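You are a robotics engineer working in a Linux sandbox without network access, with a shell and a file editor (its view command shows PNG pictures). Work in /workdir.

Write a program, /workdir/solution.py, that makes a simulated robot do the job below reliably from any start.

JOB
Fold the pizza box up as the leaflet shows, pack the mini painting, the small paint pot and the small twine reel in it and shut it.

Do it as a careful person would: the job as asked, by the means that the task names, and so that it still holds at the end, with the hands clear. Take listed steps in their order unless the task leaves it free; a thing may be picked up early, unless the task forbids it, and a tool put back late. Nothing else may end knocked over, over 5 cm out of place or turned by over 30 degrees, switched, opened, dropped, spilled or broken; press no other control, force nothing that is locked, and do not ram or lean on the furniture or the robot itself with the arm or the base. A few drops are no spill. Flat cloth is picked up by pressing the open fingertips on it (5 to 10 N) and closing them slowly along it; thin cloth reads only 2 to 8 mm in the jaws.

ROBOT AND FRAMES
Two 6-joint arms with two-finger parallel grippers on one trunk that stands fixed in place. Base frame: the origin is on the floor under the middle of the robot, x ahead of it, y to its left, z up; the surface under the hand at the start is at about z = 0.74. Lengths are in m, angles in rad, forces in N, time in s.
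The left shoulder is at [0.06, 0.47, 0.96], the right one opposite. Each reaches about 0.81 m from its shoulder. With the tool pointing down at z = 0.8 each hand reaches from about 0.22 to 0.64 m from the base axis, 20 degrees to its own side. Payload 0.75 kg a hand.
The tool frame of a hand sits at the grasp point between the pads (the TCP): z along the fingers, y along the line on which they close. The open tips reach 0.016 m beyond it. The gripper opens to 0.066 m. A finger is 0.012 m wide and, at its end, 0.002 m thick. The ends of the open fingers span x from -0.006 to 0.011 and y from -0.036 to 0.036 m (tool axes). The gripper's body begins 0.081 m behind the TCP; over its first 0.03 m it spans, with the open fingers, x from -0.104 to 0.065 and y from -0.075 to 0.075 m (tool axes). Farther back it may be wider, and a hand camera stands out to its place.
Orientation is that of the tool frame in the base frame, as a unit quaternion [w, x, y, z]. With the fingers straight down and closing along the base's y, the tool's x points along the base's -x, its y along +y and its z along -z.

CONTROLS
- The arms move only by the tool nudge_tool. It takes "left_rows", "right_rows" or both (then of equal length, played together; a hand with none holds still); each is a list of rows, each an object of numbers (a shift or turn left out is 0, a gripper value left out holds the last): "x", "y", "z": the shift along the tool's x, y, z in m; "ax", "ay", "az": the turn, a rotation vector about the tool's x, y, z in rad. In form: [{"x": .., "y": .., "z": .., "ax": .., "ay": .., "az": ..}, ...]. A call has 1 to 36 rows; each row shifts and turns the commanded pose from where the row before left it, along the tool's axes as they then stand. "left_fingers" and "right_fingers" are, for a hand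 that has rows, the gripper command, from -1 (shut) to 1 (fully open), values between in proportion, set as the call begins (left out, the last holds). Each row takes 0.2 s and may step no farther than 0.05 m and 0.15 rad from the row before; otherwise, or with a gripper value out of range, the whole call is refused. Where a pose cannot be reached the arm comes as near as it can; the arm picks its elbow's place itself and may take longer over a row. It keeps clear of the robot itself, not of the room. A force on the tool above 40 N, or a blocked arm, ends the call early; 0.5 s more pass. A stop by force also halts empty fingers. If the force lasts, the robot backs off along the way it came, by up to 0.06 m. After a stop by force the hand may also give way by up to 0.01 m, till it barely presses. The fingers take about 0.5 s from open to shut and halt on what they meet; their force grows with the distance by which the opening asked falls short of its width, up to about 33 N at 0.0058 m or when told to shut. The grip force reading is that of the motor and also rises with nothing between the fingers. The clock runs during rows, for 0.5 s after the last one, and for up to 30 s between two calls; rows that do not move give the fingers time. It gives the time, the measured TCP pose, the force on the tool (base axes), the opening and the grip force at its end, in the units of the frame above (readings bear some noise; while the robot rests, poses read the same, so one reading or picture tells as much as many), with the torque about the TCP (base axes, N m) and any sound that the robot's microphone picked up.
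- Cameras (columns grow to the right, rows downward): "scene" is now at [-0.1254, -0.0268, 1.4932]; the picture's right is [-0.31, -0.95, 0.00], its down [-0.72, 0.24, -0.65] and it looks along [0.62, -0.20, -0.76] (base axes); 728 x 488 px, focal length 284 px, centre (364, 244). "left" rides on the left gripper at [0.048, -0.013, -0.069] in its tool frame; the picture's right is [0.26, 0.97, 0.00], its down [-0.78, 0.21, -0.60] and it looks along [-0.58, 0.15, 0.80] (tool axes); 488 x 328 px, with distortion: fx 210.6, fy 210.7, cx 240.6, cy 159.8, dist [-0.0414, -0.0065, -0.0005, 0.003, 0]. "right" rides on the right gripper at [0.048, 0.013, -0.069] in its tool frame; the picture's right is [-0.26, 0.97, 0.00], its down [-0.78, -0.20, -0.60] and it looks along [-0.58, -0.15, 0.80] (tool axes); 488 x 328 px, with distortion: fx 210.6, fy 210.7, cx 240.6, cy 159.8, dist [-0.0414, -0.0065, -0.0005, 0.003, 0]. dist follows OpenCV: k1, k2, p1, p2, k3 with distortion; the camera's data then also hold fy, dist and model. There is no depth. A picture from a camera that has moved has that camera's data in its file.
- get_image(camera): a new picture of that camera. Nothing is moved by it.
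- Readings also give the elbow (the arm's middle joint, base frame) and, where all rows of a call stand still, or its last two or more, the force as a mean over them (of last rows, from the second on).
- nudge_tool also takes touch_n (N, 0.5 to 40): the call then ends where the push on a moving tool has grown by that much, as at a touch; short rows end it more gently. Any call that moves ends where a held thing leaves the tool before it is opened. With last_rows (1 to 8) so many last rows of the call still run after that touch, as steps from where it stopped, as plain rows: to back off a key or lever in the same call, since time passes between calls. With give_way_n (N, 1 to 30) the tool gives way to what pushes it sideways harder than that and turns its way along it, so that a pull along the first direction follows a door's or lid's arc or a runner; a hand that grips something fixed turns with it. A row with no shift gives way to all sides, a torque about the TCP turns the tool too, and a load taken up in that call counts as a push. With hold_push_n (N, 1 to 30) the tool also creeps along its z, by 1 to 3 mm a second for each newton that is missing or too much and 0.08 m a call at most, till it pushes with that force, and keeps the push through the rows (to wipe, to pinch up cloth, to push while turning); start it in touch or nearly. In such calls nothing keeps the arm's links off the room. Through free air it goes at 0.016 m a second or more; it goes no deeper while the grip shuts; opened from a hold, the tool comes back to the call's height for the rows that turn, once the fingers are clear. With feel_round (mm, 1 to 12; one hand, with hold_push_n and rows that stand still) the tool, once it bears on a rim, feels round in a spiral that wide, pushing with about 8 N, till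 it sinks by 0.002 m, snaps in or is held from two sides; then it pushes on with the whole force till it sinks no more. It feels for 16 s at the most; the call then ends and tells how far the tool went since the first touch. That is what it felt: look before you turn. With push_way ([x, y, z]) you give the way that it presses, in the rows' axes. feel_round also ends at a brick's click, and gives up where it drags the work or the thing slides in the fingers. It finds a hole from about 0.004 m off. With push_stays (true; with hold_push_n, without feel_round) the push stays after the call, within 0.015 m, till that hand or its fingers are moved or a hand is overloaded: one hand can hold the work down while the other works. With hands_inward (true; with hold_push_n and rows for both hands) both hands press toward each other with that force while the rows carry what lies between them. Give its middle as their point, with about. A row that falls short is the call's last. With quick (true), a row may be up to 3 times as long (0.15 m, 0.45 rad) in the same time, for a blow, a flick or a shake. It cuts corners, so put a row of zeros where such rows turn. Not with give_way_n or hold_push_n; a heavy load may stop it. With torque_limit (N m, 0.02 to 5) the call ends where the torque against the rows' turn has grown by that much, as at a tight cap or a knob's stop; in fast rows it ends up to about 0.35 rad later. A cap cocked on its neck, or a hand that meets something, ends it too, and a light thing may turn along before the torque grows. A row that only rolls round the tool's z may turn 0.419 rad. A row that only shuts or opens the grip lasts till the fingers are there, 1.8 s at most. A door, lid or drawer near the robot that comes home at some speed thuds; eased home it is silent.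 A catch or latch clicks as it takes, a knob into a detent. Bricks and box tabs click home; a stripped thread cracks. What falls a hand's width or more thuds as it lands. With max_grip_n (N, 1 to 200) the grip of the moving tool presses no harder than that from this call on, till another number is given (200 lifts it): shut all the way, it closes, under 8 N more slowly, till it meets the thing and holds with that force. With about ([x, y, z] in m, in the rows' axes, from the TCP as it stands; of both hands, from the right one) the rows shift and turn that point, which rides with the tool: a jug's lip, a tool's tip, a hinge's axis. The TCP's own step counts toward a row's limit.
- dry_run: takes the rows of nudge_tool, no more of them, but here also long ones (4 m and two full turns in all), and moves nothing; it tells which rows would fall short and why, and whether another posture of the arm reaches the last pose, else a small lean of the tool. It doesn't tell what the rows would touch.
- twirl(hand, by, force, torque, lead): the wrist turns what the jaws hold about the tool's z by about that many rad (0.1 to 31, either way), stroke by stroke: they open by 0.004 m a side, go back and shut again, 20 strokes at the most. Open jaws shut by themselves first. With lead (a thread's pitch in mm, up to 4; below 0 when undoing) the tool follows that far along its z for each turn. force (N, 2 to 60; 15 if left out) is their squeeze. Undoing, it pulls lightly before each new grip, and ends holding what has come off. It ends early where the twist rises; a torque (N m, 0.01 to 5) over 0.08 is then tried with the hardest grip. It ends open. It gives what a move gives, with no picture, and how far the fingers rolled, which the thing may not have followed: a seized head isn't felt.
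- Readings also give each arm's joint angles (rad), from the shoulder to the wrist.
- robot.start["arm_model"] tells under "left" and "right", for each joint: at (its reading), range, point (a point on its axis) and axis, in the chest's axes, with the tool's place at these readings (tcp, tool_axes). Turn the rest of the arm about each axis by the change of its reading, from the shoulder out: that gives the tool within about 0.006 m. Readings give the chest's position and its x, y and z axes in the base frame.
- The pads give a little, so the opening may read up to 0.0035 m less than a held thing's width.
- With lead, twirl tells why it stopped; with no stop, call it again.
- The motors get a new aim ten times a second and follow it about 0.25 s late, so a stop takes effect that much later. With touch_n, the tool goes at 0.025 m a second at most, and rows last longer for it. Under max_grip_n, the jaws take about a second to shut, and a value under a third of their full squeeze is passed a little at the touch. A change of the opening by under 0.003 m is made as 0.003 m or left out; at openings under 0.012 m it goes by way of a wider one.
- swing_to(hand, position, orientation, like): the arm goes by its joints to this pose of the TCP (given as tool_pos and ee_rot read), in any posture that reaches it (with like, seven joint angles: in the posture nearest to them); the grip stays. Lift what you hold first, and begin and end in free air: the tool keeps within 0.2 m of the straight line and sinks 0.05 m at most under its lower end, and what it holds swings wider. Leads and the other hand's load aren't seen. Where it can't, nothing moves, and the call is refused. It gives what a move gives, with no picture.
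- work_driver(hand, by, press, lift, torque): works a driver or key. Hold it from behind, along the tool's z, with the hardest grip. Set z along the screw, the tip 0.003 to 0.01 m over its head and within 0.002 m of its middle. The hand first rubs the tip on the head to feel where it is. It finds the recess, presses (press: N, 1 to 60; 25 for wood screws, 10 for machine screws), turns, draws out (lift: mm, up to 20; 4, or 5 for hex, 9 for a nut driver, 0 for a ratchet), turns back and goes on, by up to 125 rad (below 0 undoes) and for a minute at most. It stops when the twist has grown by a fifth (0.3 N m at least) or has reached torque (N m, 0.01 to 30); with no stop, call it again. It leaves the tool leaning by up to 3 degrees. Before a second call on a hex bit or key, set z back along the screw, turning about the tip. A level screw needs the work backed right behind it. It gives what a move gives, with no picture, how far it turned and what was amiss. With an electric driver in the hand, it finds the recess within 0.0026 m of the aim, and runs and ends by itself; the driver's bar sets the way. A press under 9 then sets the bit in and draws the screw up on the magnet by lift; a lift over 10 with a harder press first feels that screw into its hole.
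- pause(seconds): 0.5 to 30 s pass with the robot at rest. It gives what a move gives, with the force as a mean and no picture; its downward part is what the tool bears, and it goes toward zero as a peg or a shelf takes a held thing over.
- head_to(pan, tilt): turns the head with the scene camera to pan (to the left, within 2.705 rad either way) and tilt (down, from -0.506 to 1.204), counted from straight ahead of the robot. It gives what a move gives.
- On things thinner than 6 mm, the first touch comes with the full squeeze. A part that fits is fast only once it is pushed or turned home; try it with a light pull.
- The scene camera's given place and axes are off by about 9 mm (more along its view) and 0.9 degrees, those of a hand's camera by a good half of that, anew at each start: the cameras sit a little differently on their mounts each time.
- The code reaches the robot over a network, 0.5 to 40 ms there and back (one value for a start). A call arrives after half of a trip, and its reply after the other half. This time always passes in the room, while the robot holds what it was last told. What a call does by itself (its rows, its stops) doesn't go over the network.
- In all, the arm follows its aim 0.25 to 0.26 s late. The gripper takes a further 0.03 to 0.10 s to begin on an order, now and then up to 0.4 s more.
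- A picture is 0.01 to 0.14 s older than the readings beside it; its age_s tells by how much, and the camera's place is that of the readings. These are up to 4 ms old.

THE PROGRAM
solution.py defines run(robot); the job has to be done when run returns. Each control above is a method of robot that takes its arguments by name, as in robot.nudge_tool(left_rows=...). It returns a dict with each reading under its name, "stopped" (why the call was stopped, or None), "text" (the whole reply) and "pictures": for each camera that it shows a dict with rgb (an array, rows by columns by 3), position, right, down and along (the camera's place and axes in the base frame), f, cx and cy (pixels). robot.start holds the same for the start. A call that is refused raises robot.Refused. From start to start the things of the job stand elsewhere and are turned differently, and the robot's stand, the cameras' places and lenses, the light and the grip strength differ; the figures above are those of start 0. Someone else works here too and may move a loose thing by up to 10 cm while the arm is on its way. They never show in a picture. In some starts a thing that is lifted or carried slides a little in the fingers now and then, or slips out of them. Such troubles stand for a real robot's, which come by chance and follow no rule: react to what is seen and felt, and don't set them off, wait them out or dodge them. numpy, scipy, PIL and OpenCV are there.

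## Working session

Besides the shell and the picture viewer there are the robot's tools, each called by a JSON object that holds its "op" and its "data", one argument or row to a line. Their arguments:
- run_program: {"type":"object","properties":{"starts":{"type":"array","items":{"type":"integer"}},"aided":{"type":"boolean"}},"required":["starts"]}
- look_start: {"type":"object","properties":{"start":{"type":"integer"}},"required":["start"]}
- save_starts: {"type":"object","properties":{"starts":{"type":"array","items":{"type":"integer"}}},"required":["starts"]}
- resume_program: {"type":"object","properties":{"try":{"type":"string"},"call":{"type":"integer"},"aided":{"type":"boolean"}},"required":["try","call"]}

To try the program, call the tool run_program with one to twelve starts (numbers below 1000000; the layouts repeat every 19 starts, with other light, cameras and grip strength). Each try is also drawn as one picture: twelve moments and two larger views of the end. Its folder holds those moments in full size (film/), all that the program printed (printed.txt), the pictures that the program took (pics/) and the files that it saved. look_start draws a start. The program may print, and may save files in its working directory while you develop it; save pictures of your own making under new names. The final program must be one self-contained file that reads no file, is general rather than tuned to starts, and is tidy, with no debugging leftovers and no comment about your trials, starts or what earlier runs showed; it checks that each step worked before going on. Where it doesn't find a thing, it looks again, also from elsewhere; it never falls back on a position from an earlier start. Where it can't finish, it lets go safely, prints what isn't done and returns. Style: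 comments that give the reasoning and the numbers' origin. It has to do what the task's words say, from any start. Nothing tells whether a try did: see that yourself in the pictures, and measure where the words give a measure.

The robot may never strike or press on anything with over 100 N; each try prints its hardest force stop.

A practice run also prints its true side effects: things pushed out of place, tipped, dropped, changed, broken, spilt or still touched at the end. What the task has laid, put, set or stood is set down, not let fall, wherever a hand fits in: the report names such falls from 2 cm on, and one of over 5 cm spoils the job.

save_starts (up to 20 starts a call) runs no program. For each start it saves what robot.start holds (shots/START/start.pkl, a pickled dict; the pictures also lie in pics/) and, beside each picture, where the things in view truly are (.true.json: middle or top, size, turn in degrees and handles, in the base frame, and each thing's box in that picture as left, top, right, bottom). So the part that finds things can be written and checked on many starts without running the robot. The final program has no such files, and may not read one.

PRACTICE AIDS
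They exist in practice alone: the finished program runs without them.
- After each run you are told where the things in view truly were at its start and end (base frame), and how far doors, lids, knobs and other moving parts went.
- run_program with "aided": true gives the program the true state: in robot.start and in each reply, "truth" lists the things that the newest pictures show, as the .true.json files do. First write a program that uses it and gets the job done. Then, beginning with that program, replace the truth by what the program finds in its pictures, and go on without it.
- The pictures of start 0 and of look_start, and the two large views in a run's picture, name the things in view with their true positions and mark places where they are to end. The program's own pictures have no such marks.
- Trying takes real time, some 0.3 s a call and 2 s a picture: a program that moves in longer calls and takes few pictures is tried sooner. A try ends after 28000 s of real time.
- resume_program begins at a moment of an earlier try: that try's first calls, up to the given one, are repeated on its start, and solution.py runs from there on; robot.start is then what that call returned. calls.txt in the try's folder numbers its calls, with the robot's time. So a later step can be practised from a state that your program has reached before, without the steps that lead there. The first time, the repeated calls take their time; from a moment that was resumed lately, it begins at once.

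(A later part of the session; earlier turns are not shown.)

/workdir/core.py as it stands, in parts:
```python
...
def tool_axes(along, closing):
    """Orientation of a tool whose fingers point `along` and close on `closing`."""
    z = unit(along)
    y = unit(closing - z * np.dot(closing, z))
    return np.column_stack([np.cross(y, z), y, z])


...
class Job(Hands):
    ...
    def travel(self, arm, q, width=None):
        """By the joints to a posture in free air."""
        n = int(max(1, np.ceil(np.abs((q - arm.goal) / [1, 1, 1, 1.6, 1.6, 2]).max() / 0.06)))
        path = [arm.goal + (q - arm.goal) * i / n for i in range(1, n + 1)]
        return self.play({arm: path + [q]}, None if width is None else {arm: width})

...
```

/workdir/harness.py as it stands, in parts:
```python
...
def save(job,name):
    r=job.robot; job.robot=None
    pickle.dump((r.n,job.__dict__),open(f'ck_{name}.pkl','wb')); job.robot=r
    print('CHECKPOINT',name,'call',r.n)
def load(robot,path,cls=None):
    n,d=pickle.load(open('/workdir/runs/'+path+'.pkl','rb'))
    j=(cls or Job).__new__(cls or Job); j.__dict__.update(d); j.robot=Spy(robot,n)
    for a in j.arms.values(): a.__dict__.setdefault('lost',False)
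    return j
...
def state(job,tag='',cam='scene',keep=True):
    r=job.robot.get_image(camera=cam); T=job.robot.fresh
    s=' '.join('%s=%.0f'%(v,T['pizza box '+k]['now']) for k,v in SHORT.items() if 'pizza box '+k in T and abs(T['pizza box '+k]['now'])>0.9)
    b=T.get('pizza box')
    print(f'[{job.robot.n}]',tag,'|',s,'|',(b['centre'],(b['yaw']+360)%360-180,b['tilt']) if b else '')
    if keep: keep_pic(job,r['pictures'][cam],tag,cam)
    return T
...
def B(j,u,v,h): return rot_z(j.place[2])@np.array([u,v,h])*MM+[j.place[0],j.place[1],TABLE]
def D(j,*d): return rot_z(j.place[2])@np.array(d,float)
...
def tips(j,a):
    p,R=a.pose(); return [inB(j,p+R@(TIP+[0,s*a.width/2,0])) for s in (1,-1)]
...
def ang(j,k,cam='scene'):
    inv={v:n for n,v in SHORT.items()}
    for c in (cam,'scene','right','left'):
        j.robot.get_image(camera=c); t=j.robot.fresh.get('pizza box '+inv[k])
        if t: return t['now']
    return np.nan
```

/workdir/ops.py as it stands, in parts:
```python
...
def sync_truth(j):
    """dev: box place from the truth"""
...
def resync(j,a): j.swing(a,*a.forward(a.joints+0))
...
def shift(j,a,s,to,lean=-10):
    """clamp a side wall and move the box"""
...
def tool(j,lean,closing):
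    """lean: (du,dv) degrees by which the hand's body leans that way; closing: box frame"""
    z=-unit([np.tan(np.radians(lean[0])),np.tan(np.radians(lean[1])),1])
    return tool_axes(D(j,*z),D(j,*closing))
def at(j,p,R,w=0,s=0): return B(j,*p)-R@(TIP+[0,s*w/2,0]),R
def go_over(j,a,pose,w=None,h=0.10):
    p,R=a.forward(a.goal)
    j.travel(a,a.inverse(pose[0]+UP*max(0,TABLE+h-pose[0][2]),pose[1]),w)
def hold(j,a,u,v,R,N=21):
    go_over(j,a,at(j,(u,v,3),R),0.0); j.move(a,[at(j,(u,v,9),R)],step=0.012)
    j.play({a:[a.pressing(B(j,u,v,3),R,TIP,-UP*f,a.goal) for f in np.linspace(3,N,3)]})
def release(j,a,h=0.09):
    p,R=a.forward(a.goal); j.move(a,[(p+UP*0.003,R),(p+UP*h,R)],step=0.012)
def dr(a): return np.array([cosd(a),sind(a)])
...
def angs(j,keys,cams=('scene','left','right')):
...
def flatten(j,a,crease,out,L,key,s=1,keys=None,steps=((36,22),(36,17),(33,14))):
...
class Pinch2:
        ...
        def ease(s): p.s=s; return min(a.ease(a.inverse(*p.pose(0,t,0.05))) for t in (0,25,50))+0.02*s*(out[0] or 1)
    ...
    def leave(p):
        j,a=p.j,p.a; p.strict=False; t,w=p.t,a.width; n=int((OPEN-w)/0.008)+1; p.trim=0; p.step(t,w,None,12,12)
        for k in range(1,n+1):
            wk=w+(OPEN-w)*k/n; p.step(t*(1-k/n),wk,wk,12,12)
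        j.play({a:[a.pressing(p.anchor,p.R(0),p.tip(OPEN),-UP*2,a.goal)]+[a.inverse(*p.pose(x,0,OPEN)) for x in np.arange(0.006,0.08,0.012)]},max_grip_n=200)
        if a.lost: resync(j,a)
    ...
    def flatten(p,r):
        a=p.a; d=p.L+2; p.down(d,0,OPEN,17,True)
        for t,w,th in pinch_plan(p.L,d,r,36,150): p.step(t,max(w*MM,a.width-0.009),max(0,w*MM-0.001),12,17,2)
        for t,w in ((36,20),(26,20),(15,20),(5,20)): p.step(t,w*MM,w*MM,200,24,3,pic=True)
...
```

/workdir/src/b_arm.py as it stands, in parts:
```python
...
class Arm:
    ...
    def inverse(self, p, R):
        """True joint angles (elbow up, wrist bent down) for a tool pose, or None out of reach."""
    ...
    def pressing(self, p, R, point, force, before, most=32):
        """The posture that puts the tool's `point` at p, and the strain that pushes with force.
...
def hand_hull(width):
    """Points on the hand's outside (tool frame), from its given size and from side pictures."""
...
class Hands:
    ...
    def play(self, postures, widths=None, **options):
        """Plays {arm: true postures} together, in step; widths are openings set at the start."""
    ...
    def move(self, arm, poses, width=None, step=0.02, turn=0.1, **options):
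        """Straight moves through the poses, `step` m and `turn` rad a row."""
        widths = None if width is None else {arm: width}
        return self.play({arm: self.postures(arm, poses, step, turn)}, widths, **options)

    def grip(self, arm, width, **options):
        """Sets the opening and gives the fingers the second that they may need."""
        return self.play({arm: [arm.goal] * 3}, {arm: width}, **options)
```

{"op": "resume_program", "data": {
  "try": "060_start12",
  "call": 596,
  "aided": true
}}

```text
start 12: the program ran to its end; ended at 971 s after 227 calls; force stops 4, the hardest at 42 N; side effects: none; picture: runs/061_start12/film.png
truly, at the start (base frame, m): pizza box middle [0.368, -0.109, 0.741], turned 165.0 degrees; mini painting middle [0.455, 0.193, 0.752], turned -92.0 degrees; pizza box inside top [0.367, -0.11, 0.743], turned 165.0 degrees; small paint pot middle [0.365, 0.197, 0.754], turned -92.0 degrees; small twine reel middle [0.288, 0.199, 0.754], turned -92.0 degrees; pizza box right side middle [0.256, -0.079, 0.741], turned to 0.0 degrees (shut 90.0, open 0.0); pizza box right front ear middle [0.287, 0.039, 0.741], turned to -0.0 degrees (shut 90.0, open 0.0); pizza box front wall middle [0.399, 0.008, 0.741], turned to -0.0 degrees (shut 90.0, open 0.0); pizza box right back ear middle [0.226, -0.196, 0.741], turned to 0.0 degrees (shut 90.0, open 0.0); pizza box wall top middle [0.406, 0.034, 0.741], turned to -0.0 degrees (shut 90.0, open 0.0); pizza box inner wall middle [0.412, 0.06, 0.741], turned to 0.0 degrees (shut 90.0, open 0.0); pizza box back wall middle [0.337, -0.226, 0.741], turned to -0.0 degrees (shut 90.0, open 0.0); pizza box left side middle [0.48, -0.138, 0.741], turned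 to 0.0 degrees (shut 90.0, open 0.0); pizza box left front ear middle [0.511, -0.02, 0.741], turned to -0.0 degrees (shut 90.0, open 0.0); pizza box left back ear middle [0.449, -0.255, 0.741], turned to 0.0 degrees (shut 90.0, open 0.0); kit tray middle [0.375, 0.196, 0.745], turned -92.0 degrees
truly, at the end (base frame, m): pizza box middle [0.443, -0.064, 0.742], turned -179.0 degrees; mini painting middle [0.455, 0.193, 0.752], turned -92.0 degrees; pizza box inside top [0.443, -0.066, 0.743], turned -179.0 degrees; small paint pot middle [0.365, 0.197, 0.754], turned -92.0 degrees; small twine reel middle [0.288, 0.199, 0.754], turned -92.0 degrees; pizza box lid flap middle [0.451, -0.401, 0.759], turned to 60.2 degrees (shut 90.0, open 0.0); pizza box lid middle [0.449, -0.3, 0.741], turned to 0.1 degrees (shut 90.0, open 0.0); pizza box left lid wing middle [0.532, -0.302, 0.76], turned to 102.6 degrees (shut 90.0, open 0.0); pizza box right lid wing middle [0.362, -0.306, 0.76], turned to 88.4 degrees (shut 90.0, open 0.0); pizza box back wall middle [0.446, -0.185, 0.742], turned to -0.1 degrees (shut 90.0, open 0.0); pizza box right back ear middle [0.381, -0.159, 0.766], turned to 89.9 degrees (shut 90.0, open 0.0); pizza box left back ear middle [0.511, -0.156, 0.766], turned to 90.3 degrees (shut 90.0, open 0.0); kit tray middle [0.375, 0.196, 0.745], turned -92.0 degrees; box leaflet middle [0.643, -0.112, 0.873], turned -87.0 degrees; pizza box right side middle [0.352, -0.066, 0.766], turned to 89.9 degrees (shut 90.0, open 0.0); pizza box left side middle [0.535, -0.062, 0.766], turned to 88.8 degrees (shut 90.0, open 0.0)
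truly, parts that move: pizza box right side turns from 90 (shut) to 0 (open) degrees: 0 at the start, 0 to 90 on the way, 89.9 at the end; pizza box right front ear turns from 90 (shut) to 0 (open) degrees: -0 at the start, -0 to 89.6 on the way, 89.6 at the end; pizza box front wall turns from 90 (shut) to 0 (open) degrees: -0 at the start, -0 to 89.4 on the way, 89.4 at the end; pizza box right back ear turns from 90 (shut) to 0 (open) degrees: 0 at the start, 0 to 90.5 on the way, 89.9 at the end; pizza box wall top turns from 90 (shut) to 0 (open) degrees: -0 at the start, -0 to 82.5 on the way, 82.5 at the end; pizza box inner wall turns from 90 (shut) to 0 (open) degrees: 0 at the start, 0 to 96.6 on the way, 96.6 at the end; pizza box back wall turns from 90 (shut) to 0 (open) degrees: -0 at the start, -0.3 to -0 on the way, -0.1 at the end; pizza box left side turns from 90 (shut) to 0 (open) degrees: 0 at the start, 0 to 88.9 on the way, 88.8 at the end
-0.118, 0.741], 1.0, 0)
CHECKPOINT nW call 736
   down [[-2.2, -305.5, 4.0], [-2.2, -371.1, 0.6]] w 65.7 [ 0.  2. 26.] 0.2 trim 0 
   t-3 [[-2.5, -320.0, 3.2], [-2.3, -371.1, 0.7]] w 51.2 [-2. -5. 27.] 4.7 trim 0 
   t6 [[-5.0, -314.2, 3.7], [-4.1, -348.1, 7.2]] w 34.1 [ 2. -2.  6.] 0.0 trim 0 P=0
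P rest 0.3 [ 448. -110.    1.]
   down [[-0.9, -303.8, 4.4], [-0.5, -369.1, 0.9]] w 65.4 [ 2.  2. 23.] 0.0 trim 0 
   t-3 [[-0.8, -316.4, 3.3], [-0.4, -369.3, 0.7]] w 53.0 [-1. -4. 32.] 3.5 trim 1 
   t6 [[-3.1, -308.0, 3.8], [-2.0, -341.9, 7.2]] w 34.1 [ 3. -1.  5.] 0.0 trim 0 P=0
P rest 0.2 [ 447. -101.    1.]
   down [[-2.8, -304.4, 3.7], [-3.2, -369.7, 0.2]] w 65.4 [-0.  2. 32.] 0.1 trim 1 
   t-3 [[-3.0, -317.9, 3.2], [-3.2, -369.3, 0.6]] w 51.5 [-3. -5. 29.] 5.3 trim 1 
   t6 [[-3.7, -316.3, 3.7], [-3.8, -362.0, 8.2]] w 45.9 [-2. -7.  7.] 6.6 trim 0 P=9
   t19 [[-4.7, -315.9, 3.7], [-4.4, -347.7, 14.1]] w 33.5 [-8. -7. 26.] 0.0 trim 0 P=4
P rest 3.7 [443. -90.   1.]
   down [[-1.7, -305.3, 3.0], [-2.0, -371.0, 1.9]] w 65.7 [ 2.  0. 24.] 0.2 trim 0 
   t-1 [[-1.5, -305.1, 3.1], [-1.6, -364.6, 1.6]] w 59.5 [-1. -2. 26.] 8.0 trim 0 
   t6 [[-1.4, -305.3, 3.3], [-1.4, -363.6, 9.1]] w 58.6 [-4. -9. 24.] 15.6 trim 0 P=14
   t19 [[-1.2, -307.0, 3.9], [-1.3, -359.0, 21.2]] w 54.9 [ -8. -12.  27.] 12.0 trim 0 P=33
   t34 [[-0.4, -321.6, 4.8], [-1.1, -352.2, 24.8]] w 36.6 [ -8. -12.  24.] 6.7 trim 0 P=39
   [792] STOPPED stopped in row 6 (right hand): the force on the tool passed its limit at 40 N (the readings are from after the stop); the commanded pose is now the measured one
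   t50 [[1.2, -318.8, 6.0], [0.6, -342.4, 33.2]] w 36.0 [0. 2. 5.] 11.1 trim 0 P=56
P rest 25.3 [443. -69.   1.]
   down [[0.7, -304.4, 3.1], [1.0, -369.8, 3.3]] w 65.4 [ 4.  0. 20.] 0.0 trim 0 
   t0 [[0.7, -304.6, 3.1], [0.8, -363.5, 3.1]] w 58.9 [-2. -3. 19.] 0.1 trim 0 
   t0 [[0.7, -304.4, 3.1], [0.8, -359.9, 3.1]] w 55.5 [-2. -4. 19.] 9.8 trim 0 
   t0 [[0.7, -304.4, 3.1], [0.8, -359.9, 3.2]] w 55.5 [-2. -6. 20.] 9.4 trim 0 
   t0 [[0.8, -304.3, 3.1], [0.9, -359.8, 3.2]] w 55.5 [-2. -5. 19.] 10.2 trim 0 
   t16 [[1.3, -305.3, 3.9], [1.1, -353.5, 17.8]] w 50.2 [-6. -6. 20.] 7.3 trim 0 
   t32 [[1.4, -306.6, 4.5], [1.6, -334.1, 21.3]] w 32.2 [-5. -5. 17.] 0.1 trim 0 
   t46 [[1.6, -306.5, 4.4], [1.9, -322.5, 20.4]] w 22.6 [-11.  -9.  26.] 0.0 trim 0 
P rest 60.2 [443. -64.   1.]
[823] P | fS=89 nS=90 fBE=90 nBE=90 fW=103 nW=88 P=60 | ([0.443, -0.064, 0.742], 1.0, 0)
CHECKPOINT P call 823
```

```bash
cd /workdir; grep -v "^   t\|^   down" runs/061_start12/printed.txt | cut -c1-200
```

```text
moved [ 394. -119.   -1.]
nW rest 13.2 [ 406. -117.    0.]
nW rest 13.0 [ 406. -117.    0.]
nW rest 13.0 [ 407. -117.    0.]
nW rest 12.8 [ 406. -117.    0.]
   [660] STOPPED stopped in row 3 (right hand): the force on the tool passed its limit at 42 N (the readings are from after the stop); the commanded pose is now the measured one
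nW rest 21.6 [ 424. -118.    0.]
   [681] STOPPED stopped in row 4 (right hand): the force on the tool passed its limit at 40 N (the readings are from after the stop); the commanded pose is now the measured one
nW rest 32.6 [ 443. -120.    0.]
nW rest 76.6 [ 448. -119.    0.]
   [723] STOPPED stopped in row 1 (right hand): the force on the tool passed its limit at 40 N (the readings are from after the stop); the commanded pose is now the measured one
nW rest 88.5 [ 450. -118.    1.]
[736] nW | fS=89 nS=90 nFE=90 fBE=90 nBE=90 fW=103 nW=88 | ([0.45, -0.118, 0.741], 1.0, 0)
CHECKPOINT nW call 736
P rest 0.3 [ 448. -110.    1.]
P rest 0.2 [ 447. -101.    1.]
P rest 3.7 [443. -90.   1.]
   [792] STOPPED stopped in row 6 (right hand): the force on the tool passed its limit at 40 N (the readings are from after the stop); the commanded pose is now the measured one
P rest 25.3 [443. -69.   1.]
P rest 60.2 [443. -64.   1.]
[823] P | fS=89 nS=90 fBE=90 nBE=90 fW=103 nW=88 P=60 | ([0.443, -0.064, 0.742], 1.0, 0)
CHECKPOINT P call 823
```

View /workdir/runs/061_start12/film.png

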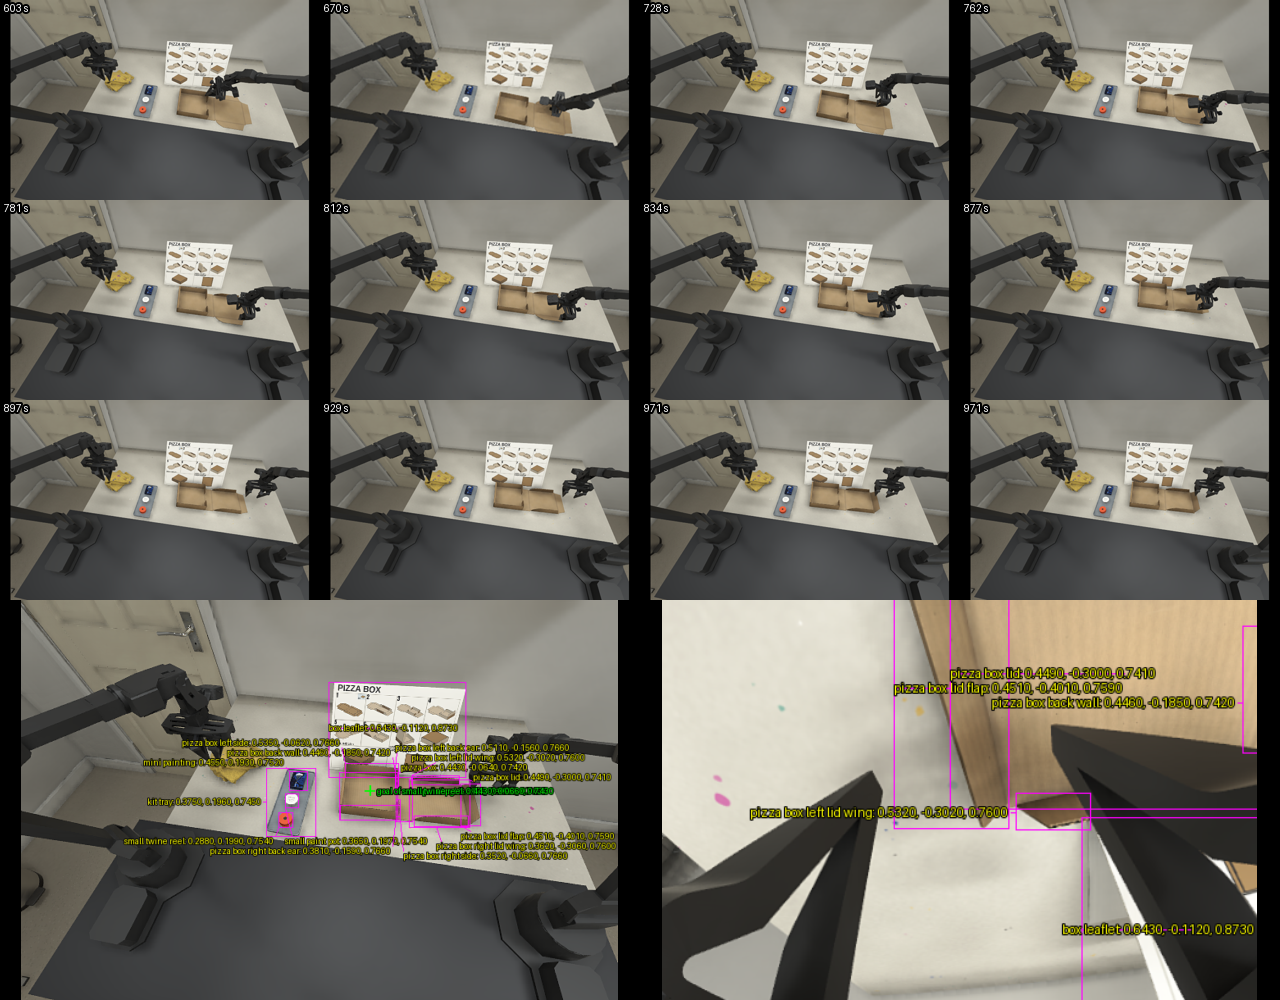

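```bash
cd /workdir; cat >> ops.py <<'E'

def lid_point(Bk,L,r,off=0):
    """(v,z) of the lid's mid-plane r from its hinge; off: toward its outside"""
    return np.array([-96.5,1.5])+48*dr(180-Bk)+r*dr(180-Bk-L)+off*dr(270-Bk-L)
def pitched(j,axis,closing):
    """axis: direction (deg in the v,z plane) from the tip to the hand's body"""
    return tool_axes(-D(j,0,*dr(axis)),D(j,*closing))
def lift_lid(j,a,P,to=50):
    def pose(Bk,h=20):
        L=Bk*0.2; Bk-=L; f=180-Bk-L-P
        v,z=lid_point(Bk,L,183)+h*dr(f); ax=f+min(14,(Bk+L)*0.3)
        return at(j,(0,v,z),pitched(j,ax,(0,*dr(ax-90))))
    go_over(j,a,pose(0,70),0.04); j.move(a,[pose(0,70),pose(0)],step=0.012); j.grip(a,0,max_grip_n=15); print('w',a.width)
    j.move(a,[pose(b) for b in np.arange(5,to+1,5)],step=0.02); print('lifted',angs(j,'BLP'))
    j.move(a,[pose(b) for b in np.arange(to-5,to*0.4,-5)],step=0.02)
    j.grip(a,0.04,max_grip_n=200); j.move(a,[pose(to*0.4,75)]); print('rest',angs(j,'BLP'))
def sweep(j,a,path,s,tag):
    poses=[at(j,(0,*lid_point(Bk,L,r,off)),pitched(j,ax,(s,0,0))) for Bk,L,r,off,ax in path]
    j.move(a,poses,step=0.012); print(tag,path[-1],angs(j,['B','L','P','fW','nW']),j.robot.fresh.get('pizza box',{}).get('centre'),j.robot.fresh.get('pizza box',{}).get('tilt'),np.round(j.robot.last['right_contact_force']))
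E
cat > tmp/t.py <<'E'
import sys; sys.path.insert(0,'/workdir')
from ops import *
n,d=pickle.load(open('/workdir/runs/061_start12/ck_P.pkl','rb')); j=Job.__new__(Job); j.__dict__.update(d); a=j.arms['right']; l=j.arms['left']
j.place=np.array([0.385,-0.12,0])
np.set_printoptions(precision=2)
for P in (60,95):
  for Bk in (0,25,50):
    L=Bk*0.2; b=Bk-L; f=180-Bk-P; v,z=lid_point(b,L,183)+20*dr(f); ax=f+min(14,Bk*.3)
    for s in (1,-1):
        q=a.inverse(*at(j,(0,v,z),pitched(j,ax,(0,*(s*dr(ax-90)))))); print(P,Bk,s,q,a.ease(q))
for s in (1,-1):
  for Bk,L,r,off,ax in ((18,2,220,30,155),(18,2,165,20,155),(50,5,150,2,155),(85,10,130,2,150),(90,35,110,2,135),(45,15,90,20,165),(80,25,70,2,150),(90,50,55,2,125),(90,90,90,2,100)):
    p,R=at(j,(0,*lid_point(Bk,L,r,off)),pitched(j,ax,(s,0,0))); q=a.inverse(p,R); print(s,Bk,L,q,round(a.ease(q),2),(hand_hull(0)@R.T+p)[:,2].min()-TABLE)
for c in ((0,1,0),(1,0,0),(-1,0,0)):
  for v,lean in ((10,35),(20,30),(0,40)):
    p,R=at(j,(0,v,3),tool(j,(0,lean),c)); q=l.inverse(p,R); print(c,v,lean,q,l.ease(q))
E
python3 tmp/t.py
```

```text
60 0 1 [-0.28  0.46  2.14  0.7   0.84 -0.84] 0.6377090370444443
60 0 -1 [-0.29  0.45  2.16  0.7   0.83  2.29] 0.630630739095625
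60 25 1 [-0.02  0.11  2.13  0.27  0.93 -0.19] 0.7262768949798197
60 25 -1 [-0.02  0.09  2.15  0.27  0.92  2.95] 0.06930730781789363
60 50 1 [ 0.37  0.05  1.9  -0.1   1.23  0.41] 0.966377110953758
60 50 -1 [ 0.38  0.03  1.92 -0.1   1.23 -2.73] 0.35935181630029334
95 0 1 [ 0.13  0.34  2.18 -0.15  0.63  0.25] 0.42973183450658387
95 0 -1 [ 0.13  0.33  2.2  -0.15  0.62 -2.89] 0.19810191482778539
95 25 1 [ 0.39  0.21  2.04 -0.41  1.09  0.62] 0.8843549784281981
95 25 -1 [ 0.4   0.2   2.06 -0.41  1.08 -2.51] 0.5721303586587525
95 50 1 [ 0.67  0.32  1.73 -0.54  1.58  0.8 ] 0.6192881786618147
95 50 -1 [ 0.67  0.31  1.75 -0.54  1.58 -2.33] 0.6215074253788906
1 18 2 [-0.57  0.69  1.93  0.88  1.44  0.43] 0.53 0.008100017411997396
1 18 2 [-0.44  0.68  2.04  1.    1.34  0.39] 0.54 -0.0013141642630553063
1 50 5 [-0.19  0.31  2.18  1.15  1.34  0.66] 0.86 0.10470933581428765
1 85 10 [0.21 0.22 2.15 1.32 1.06 0.89] 0.86 0.13559205716216216
1 90 35 [0.46 0.28 2.03 1.11 0.79 1.23] 0.59 0.13460204874824988
1 45 15 [-0.16  0.59  2.16  1.32  1.39  0.38] 0.62 0.025683392592737997
1 80 25 [0.22 0.39 2.17 1.44 1.02 0.67] 0.82 0.07349830749136199
1 90 50 [0.48 0.35 2.03 0.94 0.68 1.31] 0.48 0.08450875021244131
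1 90 90 [0.75 0.54 1.68 0.18 0.81 2.21] 0.61 0.051668661317978204
-1 18 2 [-0.56  0.67  1.94  0.88  1.45 -2.7 ] 0.38 0.03861986313631782
-1 18 2 [-0.43  0.66  2.05  1.01  1.34 -2.74] 0.35 0.02920568146126512
-1 50 5 [-0.18  0.3   2.18  1.16  1.34 -2.47] 0.62 0.13522918153860808
-1 85 10 [ 0.22  0.21  2.15  1.31  1.06 -2.23] 0.86 0.1625435850901258
-1 90 35 [ 0.47  0.27  2.02  1.1   0.79 -1.89] 0.59 0.13771331858539582
-1 45 15 [-0.16  0.58  2.17  1.33  1.39 -2.74] 0.34 0.06261766124253476
-1 80 25 [ 0.23  0.38  2.17  1.43  1.02 -2.45] 0.63 0.10044983541932562
-1 90 50 [ 0.49  0.35  2.02  0.93  0.68 -1.8 ] 0.48 0.08416460435063133
-1 90 90 [ 0.76  0.55  1.66  0.17  0.82 -0.92] 0.61 0.05156447241137829
(0, 1, 0) 10 35 [-0.95  1.07  0.96 -0.56  0.68 -0.58] 0.14590823049512358
(0, 1, 0) 20 30 [-0.95  1.07  0.92 -0.43  0.76 -0.7 ] 0.14539073543717307
(0, 1, 0) 0 40 [-0.94  1.08  0.98 -0.72  0.61 -0.44] 0.13834266717997346
(1, 0, 0) 10 35 [-0.95  1.07  0.95 -0.56  0.68  0.98] 0.14813968736885452
(1, 0, 0) 20 30 [-0.96  1.07  0.91 -0.43  0.76  0.86] 0.14647270452841288
(1, 0, 0) 0 40 [-0.95  1.07  0.98 -0.71  0.61  1.12] 0.14170428203215724
(-1, 0, 0) 10 35 [-0.95  1.06  0.98 -0.57  0.66 -2.14] 0.15678999509846325
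(-1, 0, 0) 20 30 [-0.96  1.06  0.95 -0.44  0.75 -2.26] 0.15806069018873736
(-1, 0, 0) 0 40 [-0.94  1.07  1.01 -0.73  0.6  -1.99] 0.14763234753507581
```

```bash
cd /workdir; cat >> ops.py <<'E'
def stop_front(j,l,w=0.012,lean=40,N=9):
    R=tool(j,(-5,lean),(0,1,0)); pt=TIP-[0,w/2,0]
    go_over(j,l,at(j,(0,96,52),R,w,-1),w); j.move(l,[at(j,(0,95,58),R,w,-1),at(j,(0,90,55),R,w,-1)],step=0.008)
    j.play({l:[l.pressing(B(j,0,90,52),R,pt,-UP*f,l.goal) for f in (3,N,N)]}); print('stop',tips(j,l))
E
cat > solution.py <<'E'
import sys; sys.path.insert(0,'/workdir')
from ops import *
def run(robot):
    j=load(robot,'061_start12/ck_P'); a=j.arms['right']; l=j.arms['left']
    resync(j,a); resync(j,l); shift(j,a,-1,(0.385,-0.11,0))
    hold(j,l,0,10,tool(j,(0,35),(0,1,0)),15)
    lift_lid(j,a,60); state(j,'lifted')
    Bk,L=ang(j,'B'),ang(j,'L')
    p,R=at(j,(0,*lid_point(Bk,L,250,20)),pitched(j,150,(-1,0,0))); j.travel(a,a.inverse(p+UP*0.06,R),0)
    sweep(j,a,[(Bk,L,250,20,150),(Bk,L,215,25,155),(Bk,L,160,15,155)],-1,'under'); state(j,'under')
    sweep(j,a,[(40,5,155,2,155),(55,7,150,2,155)],-1,'up')
    sweep(j,a,[(70,8,140,2,155),(85,10,130,2,150)],-1,'up'); state(j,'vertical')
    sweep(j,a,[(90,22,120,2,142),(90,35,110,2,135)],-1,'up'); state(j,'over')
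    sweep(j,a,[(85,10,110,2,150),(60,10,100,2,160),(45,10,95,15,165)],-1,'back'); release(j,l,0.07); state(j,'rest'); save(j,'up')
    stop_front(j,l); state(j,'stop')
    for path in ([(55,14,85,2,165),(70,20,75,2,155)],[(85,25,65,2,148),(90,35,60,2,138)],[(90,50,58,2,125)],[(90,62,65,2,115)],[(90,72,72,2,108)],[(90,80,80,2,104)],[(90,90,90,2,100)],[(90,92,100,2,100)]):
        sweep(j,a,path,-1,'shut'); state(j,'L%d'%path[-1][1])
    save(j,'shut')
    j.move(l,[at(j,(0,110,75),tool(j,(-5,40),(0,1,0)))]); print(angs(j,'BLP')); release(j,a,0.1); state(j,'end'); j.robot.pause(seconds=5); state(j,'end')
E
```

```text
(no output)
```

{"op": "resume_program", "data": {
  "try": "061_start12",
  "call": 823,
  "aided": true
}}

```text
start 12: the program ran to its end; ended at 1064 s after 82 calls; force stops 5, the hardest at 42 N; side effects: kit box lid is still touched; picture: runs/062_start12/film.png
truly, at the start (base frame, m): pizza box middle [0.368, -0.109, 0.741], turned 165.0 degrees; mini painting middle [0.455, 0.193, 0.752], turned -92.0 degrees; pizza box inside top [0.367, -0.11, 0.743], turned 165.0 degrees; small paint pot middle [0.365, 0.197, 0.754], turned -92.0 degrees; small twine reel middle [0.288, 0.199, 0.754], turned -92.0 degrees; pizza box right side middle [0.256, -0.079, 0.741], turned to 0.0 degrees (shut 90.0, open 0.0); pizza box right front ear middle [0.287, 0.039, 0.741], turned to -0.0 degrees (shut 90.0, open 0.0); pizza box front wall middle [0.399, 0.008, 0.741], turned to -0.0 degrees (shut 90.0, open 0.0); pizza box right back ear middle [0.226, -0.196, 0.741], turned to 0.0 degrees (shut 90.0, open 0.0); pizza box wall top middle [0.406, 0.034, 0.741], turned to -0.0 degrees (shut 90.0, open 0.0); pizza box inner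 wall middle [0.412, 0.06, 0.741], turned to 0.0 degrees (shut 90.0, open 0.0); pizza box back wall middle [0.337, -0.226, 0.741], turned to -0.0 degrees (shut 90.0, open 0.0); pizza box left side middle [0.48, -0.138, 0.741], turned to 0.0 degrees (shut 90.0, open 0.0); pizza box left front ear middle [0.511, -0.02, 0.741], turned to -0.0 degrees (shut 90.0, open 0.0); pizza box left back ear middle [0.449, -0.255, 0.741], turned to 0.0 degrees (shut 90.0, open 0.0); kit tray middle [0.375, 0.196, 0.745], turned -92.0 degrees
truly, at the end (base frame, m): pizza box middle [0.4, -0.032, 0.741], turned -175.0 degrees; mini painting middle [0.455, 0.193, 0.752], turned -92.0 degrees; pizza box inside top [0.4, -0.033, 0.743], turned -175.0 degrees; small paint pot middle [0.365, 0.197, 0.754], turned -92.0 degrees; small twine reel middle [0.288, 0.199, 0.754], turned -92.0 degrees; pizza box lid flap middle [0.405, -0.094, 0.978], turned to -2.4 degrees (shut 90.0, open 0.0); pizza box wall top middle [0.393, 0.062, 0.79], turned to 82.8 degrees (shut 90.0, open 0.0); pizza box lid middle [0.408, -0.125, 0.871], turned to 45.6 degrees (shut 90.0, open 0.0); pizza box inner wall middle [0.393, 0.058, 0.767], turned to 96.2 degrees (shut 90.0, open 0.0); pizza box left lid wing middle [0.489, -0.099, 0.869], turned to 102.5 degrees (shut 90.0, open 0.0); pizza box right lid wing middle [0.319, -0.113, 0.869], turned to 88.3 degrees (shut 90.0, open 0.0); pizza box left side middle [0.492, -0.024, 0.766], turned to 88.8 degrees (shut 90.0, open 0.0); pizza box right side middle [0.309, -0.039, 0.766], turned to 89.8 degrees (shut 90.0, open 0.0); pizza box left back ear middle [0.473, -0.118, 0.766], turned to 91.8 degrees (shut 90.0, open 0.0); pizza box right back ear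 middle [0.344, -0.129, 0.766], turned to 91.5 degrees (shut 90.0, open 0.0); pizza box back wall middle [0.409, -0.139, 0.763], turned to 61.1 degrees (shut 90.0, open 0.0)
truly, parts that move: pizza box right side turns from 90 (shut) to 0 (open) degrees: 0 at the start, 0 to 90 on the way, 89.8 at the end; pizza box right front ear turns from 90 (shut) to 0 (open) degrees: -0 at the start, -0 to 89.6 on the way, 89.6 at the end; pizza box front wall turns from 90 (shut) to 0 (open) degrees: -0 at the start, -0 to 89.6 on the way, 89.4 at the end; pizza box right back ear turns from 90 (shut) to 0 (open) degrees: 0 at the start, 0 to 92.6 on the way, 91.5 at the end; pizza box wall top turns from 90 (shut) to 0 (open) degrees: -0 at the start, -0 to 82.8 on the way, 82.8 at the end; pizza box inner wall turns from 90 (shut) to 0 (open) degrees: 0 at the start, 0 to 96.6 on the way, 96.2 at the end; pizza box back wall turns from 90 (shut) to 0 (open) degrees: -0 at the start, -0.2 to 90.7 on the way, 61.1 at the end; pizza box left side turns from 90 (shut) to 0 (open) degrees: 0 at the start, 0 to 88.8 on the way, 88.8 at the end
ECKPOINT up call 871
stop [array([  1.1, 100. ,  41.3]), array([ 0.4, 90.2, 49.4])]
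[875] stop | fS=89 nS=90 fBE=90 F=90 T=83 I=96 B=39 L=11 fW=103 nW=88 P=54 | ([0.386, -0.112, 0.741], 0.0, 0)
shut (70, 20, 75, 2, 155) B=70 L=16 P=54 fW=102 nW=88 [0.386, -0.112, 0.743] 1 [ 1. -1. -5.]
[878] L20 | fS=89 nS=90 fBE=90 nBE=90 T=83 I=96 B=70 L=16 fW=102 nW=88 P=54 | ([0.386, -0.112, 0.743], 0.0, 1)
shut (90, 35, 60, 2, 138) B=90 L=29 P=54 fW=102 nW=88 [0.386, -0.111, 0.743] 1 [-2. -2. -4.]
[881] L35 | fS=89 nS=90 fBE=90 nBE=90 T=83 I=96 B=90 L=29 fW=102 nW=88 P=54 | ([0.386, -0.111, 0.743], 0.0, 1)
shut (90, 50, 58, 2, 125) B=90 L=45 P=54 fW=102 nW=88 [0.387, -0.111, 0.741] 0 [-5. -4.  4.]
[884] L50 | fS=89 fBE=90 nBE=90 F=90 T=83 I=96 B=90 L=45 fW=102 nW=88 P=54 | ([0.387, -0.111, 0.741], 0.0, 0)
shut (90, 62, 65, 2, 115) B=90 L=57 P=54 fW=102 nW=88 [0.387, -0.111, 0.742] 0 [-5. -6.  2.]
[887] L62 | fS=89 fBE=90 nBE=90 F=90 T=83 I=96 B=90 L=57 fW=102 nW=88 P=54 | ([0.387, -0.111, 0.742], 0.0, 0)
shut (90, 72, 72, 2, 108) B=91 L=64 P=54 fW=102 nW=88 [0.389, -0.109, 0.741] 0 [ -9. -11.   9.]
[890] L72 | fS=89 fBE=90 nBE=90 F=90 T=83 I=96 B=91 L=64 fW=102 nW=88 P=54 | ([0.389, -0.109, 0.741], 0.0, 0)
shut (90, 80, 80, 2, 104) B=91 L=64 P=54 fW=102 nW=88 [0.396, -0.104, 0.741] 0 [-14. -19.  22.]
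[893] L80 | fS=89 nS=90 fBE=91 nBE=91 T=83 I=96 B=91 L=64 fW=102 nW=88 P=54 | ([0.396, -0.104, 0.741], 0.0, 0)
   [894] STOPPED stopped in row 2 (right hand): the force on the tool passed its limit at 42 N (the readings are from after the stop); the commanded pose is now the measured one
shut (90, 90, 90, 2, 100) B=91 L=64 P=53 fW=102 nW=88 [0.407, -0.096, 0.741] 0 [-4. -9. 16.]
[896] L90 | fS=89 nS=90 fBE=92 nBE=92 T=83 I=96 B=91 L=64 fW=102 nW=88 P=53 | ([0.407, -0.096, 0.741], 1.0, 0)
shut (90, 92, 100, 2, 100) B=91 L=64 P=54 fW=102 nW=88 [0.415, -0.09, 0.741] 0 [-11. -24.  28.]
[899] L92 | fS=89 nS=90 fBE=93 nBE=93 T=83 I=96 B=91 L=64 fW=102 nW=88 P=54 | ([0.415, -0.09, 0.741], 1.0, 0)
CHECKPOINT shut call 899
   [900] STOPPED stopped in row 2 (left hand): the held thing left the tool; the commanded pose is now the measured one
   [900] stopped in row 2 (left hand): the held thing left the tool; the commanded pose is now the measured one
B=90 L=74 P=-57
[903] end | fS=89 nS=90 fBE=92 nBE=92 T=83 I=96 B=61 L=46 fW=102 nW=88 P=-2 | ([0.4, -0.032, 0.741], 5.0, 0)
[905] end | fS=89 nS=90 fBE=92 nBE=92 T=83 I=96 B=61 L=46 fW=102 nW=88 P=-2 | ([0.4, -0.032, 0.741], 5.0, 0)
```

```bash
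cd /workdir; head -22 runs/062_start12/printed.txt | cut -c1-200
```

```text
moved [ 386. -112.    0.]
w 0.0022
lifted B=38 L=12 P=46
rest B=7 L=-2 P=53
[847] lifted | fS=89 nS=90 fBE=90 nBE=90 F=90 T=82 I=96 B=7 L=-2 fW=103 P=53 | ([0.386, -0.112, 0.741], 0.0, 0)
under (7.0, -2.1, 160, 15, 155) B=7 L=-2 P=53 fW=103 [0.386, -0.112, 0.741] 0 [  2. -12.  12.]
[855] under | fS=89 nS=90 fBE=90 nBE=90 F=90 T=83 I=96 B=7 L=-2 fW=103 P=53 | ([0.386, -0.112, 0.741], 0.0, 0)
up (55, 7, 150, 2, 155) L=17 P=54 fW=103 nW=88 [0.387, -0.111, 0.741] 0 [ 6. -2. -5.]
up (85, 10, 130, 2, 150) B=78 L=17 P=54 fW=103 nW=88 [0.387, -0.111, 0.741] 0 [-0. -1. -4.]
[862] vertical | fS=89 nS=90 fBE=90 F=90 T=83 I=96 B=78 L=17 fW=103 nW=88 P=54 | ([0.387, -0.111, 0.741], 0.0, 0)
up (90, 35, 110, 2, 135) B=90 L=32 P=54 fW=103 nW=88 [0.387, -0.111, 0.741] 0 [-6. -4.  2.]
[865] over | fS=89 nS=90 fBE=90 F=90 T=83 I=96 B=90 L=32 fW=103 nW=88 P=54 | ([0.387, -0.111, 0.741], 0.0, 0)
back (45, 10, 95, 15, 165) L=11 P=54 fW=103 nW=88 [0.387, -0.111, 0.741] 0 [-5.  1.  3.]
[871] rest | fS=89 nS=90 fBE=90 F=89 T=83 I=96 B=39 L=11 fW=103 nW=88 P=54 | ([0.387, -0.111, 0.741], 0.0, 0)
CHECKPOINT up call 871
stop [array([  1.1, 100. ,  41.3]), array([ 0.4, 90.2, 49.4])]
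[875] stop | fS=89 nS=90 fBE=90 F=90 T=83 I=96 B=39 L=11 fW=103 nW=88 P=54 | ([0.386, -0.112, 0.741], 0.0, 0)
shut (70, 20, 75, 2, 155) B=70 L=16 P=54 fW=102 nW=88 [0.386, -0.112, 0.743] 1 [ 1. -1. -5.]
[878] L20 | fS=89 nS=90 fBE=90 nBE=90 T=83 I=96 B=70 L=16 fW=102 nW=88 P=54 | ([0.386, -0.112, 0.743], 0.0, 1)
shut (90, 35, 60, 2, 138) B=90 L=29 P=54 fW=102 nW=88 [0.386, -0.111, 0.743] 1 [-2. -2. -4.]
[881] L35 | fS=89 nS=90 fBE=90 nBE=90 T=83 I=96 B=90 L=29 fW=102 nW=88 P=54 | ([0.386, -0.111, 0.743], 0.0, 1)
shut (90, 50, 58, 2, 125) B=90 L=45 P=54 fW=102 nW=88 [0.387, -0.111, 0.741] 0 [-5. -4.  4.]
```

View /workdir/runs/062_start12/sheet.png

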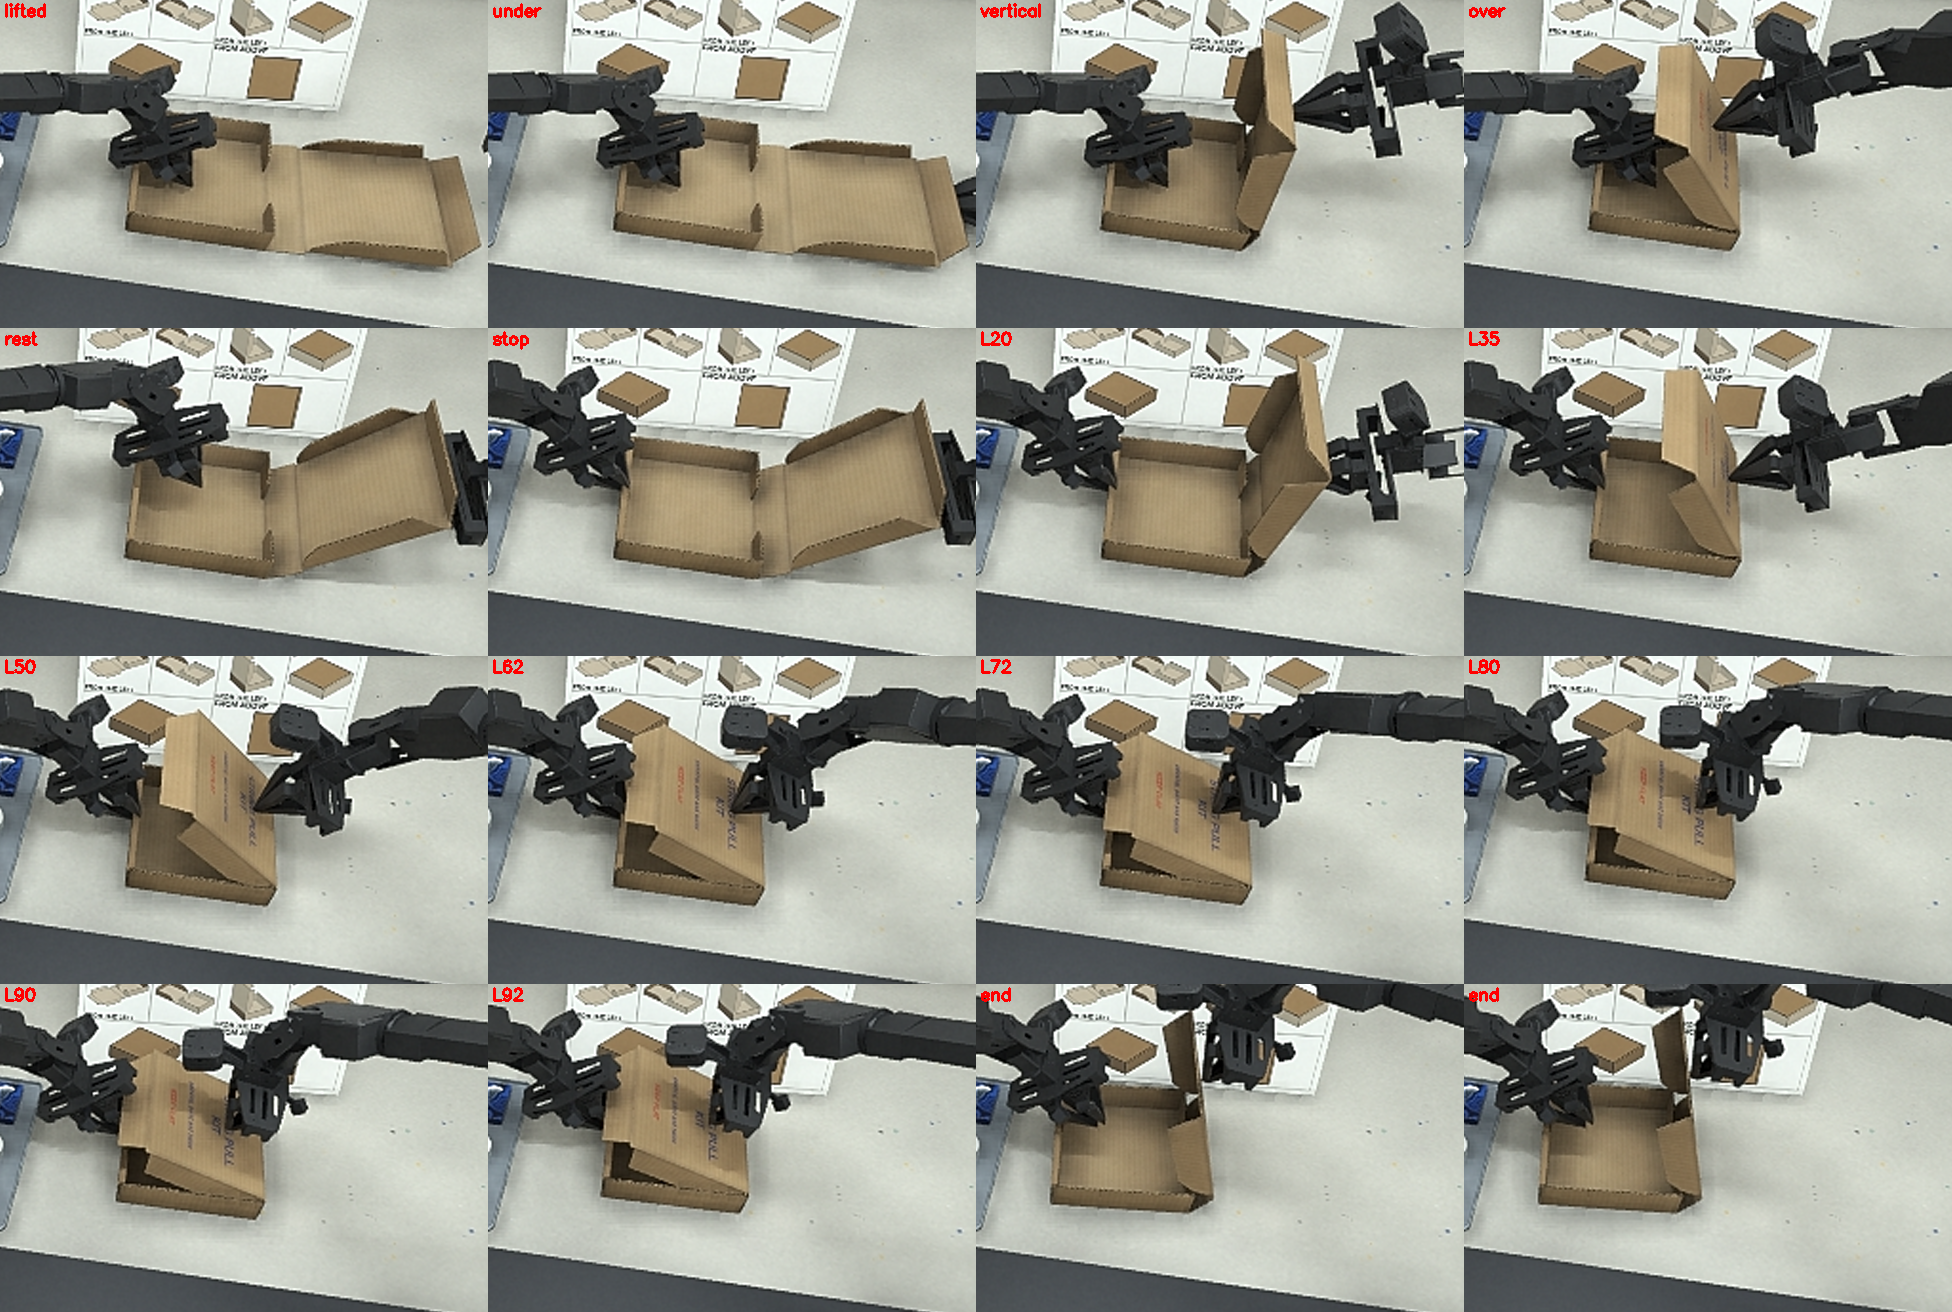

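```bash
cd /workdir; cat > solution.py <<'E'
import sys; sys.path.insert(0,'/workdir')
from ops import *
def run(robot):
    j=load(robot,'061_start12/ck_P'); a=j.arms['right']; l=j.arms['left']
    resync(j,a); resync(j,l); shift(j,a,-1,(0.385,-0.11,0))
    hold(j,l,0,10,tool(j,(0,35),(0,1,0)),15)
    p=Pinch2(j,a,(0,-327.4),(0,-1),40.2,'P')
    try: p.flatten(60)
    except Stopped: pass
    p.leave(); P=ang(j,'P'); print('flap',P,sync_truth(j)); save(j,'P2')
    if l.lost: release(j,l); resync(j,l); hold(j,l,0,10,tool(j,(0,35),(0,1,0)),15)
    lift_lid(j,a,P); state(j,'lifted')
    Bk,L=ang(j,'B'),ang(j,'L')
    p,R=at(j,(0,*lid_point(Bk,L,250,20)),pitched(j,150,(-1,0,0))); j.travel(a,a.inverse(p+UP*0.06,R),0)
    sweep(j,a,[(Bk,L,250,20,150),(Bk,L,215,20,150),(Bk,L,165,12,152)],-1,'under')
    sweep(j,a,[(40,5,155,2,155),(55,7,150,2,155),(70,8,140,2,155),(85,10,130,2,150),(90,22,120,2,142),(90,35,110,2,135)],-1,'up'); state(j,'over')
    sweep(j,a,[(85,10,110,2,150),(60,10,100,2,160),(45,10,95,15,165)],-1,'back'); release(j,l,0.07); state(j,'rest'); save(j,'up')
    R=tool(j,(-5,50),(0,1,0)); go_over(j,l,at(j,(0,115,40),R),0.0); j.move(l,[at(j,(0,112,36),R),at(j,(0,101,36),R)],step=0.008)
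    for path in ([(55,14,85,2,165),(70,20,75,2,155),(85,25,65,2,148),(90,35,60,2,138)],[(90,50,58,2,125),(90,62,65,2,115)],[(90,72,72,2,108)],[(90,80,80,2,104)],[(90,90,90,2,100)],[(90,93,100,0,100)]):
        sweep(j,a,path,-1,'shut'); state(j,'L%d'%path[-1][1])
    save(j,'shut')
    j.move(l,[at(j,(0,125,75),R)]); print(angs(j,'BLP')); release(j,a,0.1); state(j,'end'); j.robot.pause(seconds=5); state(j,'end')
E
```

```text
(no output)
```

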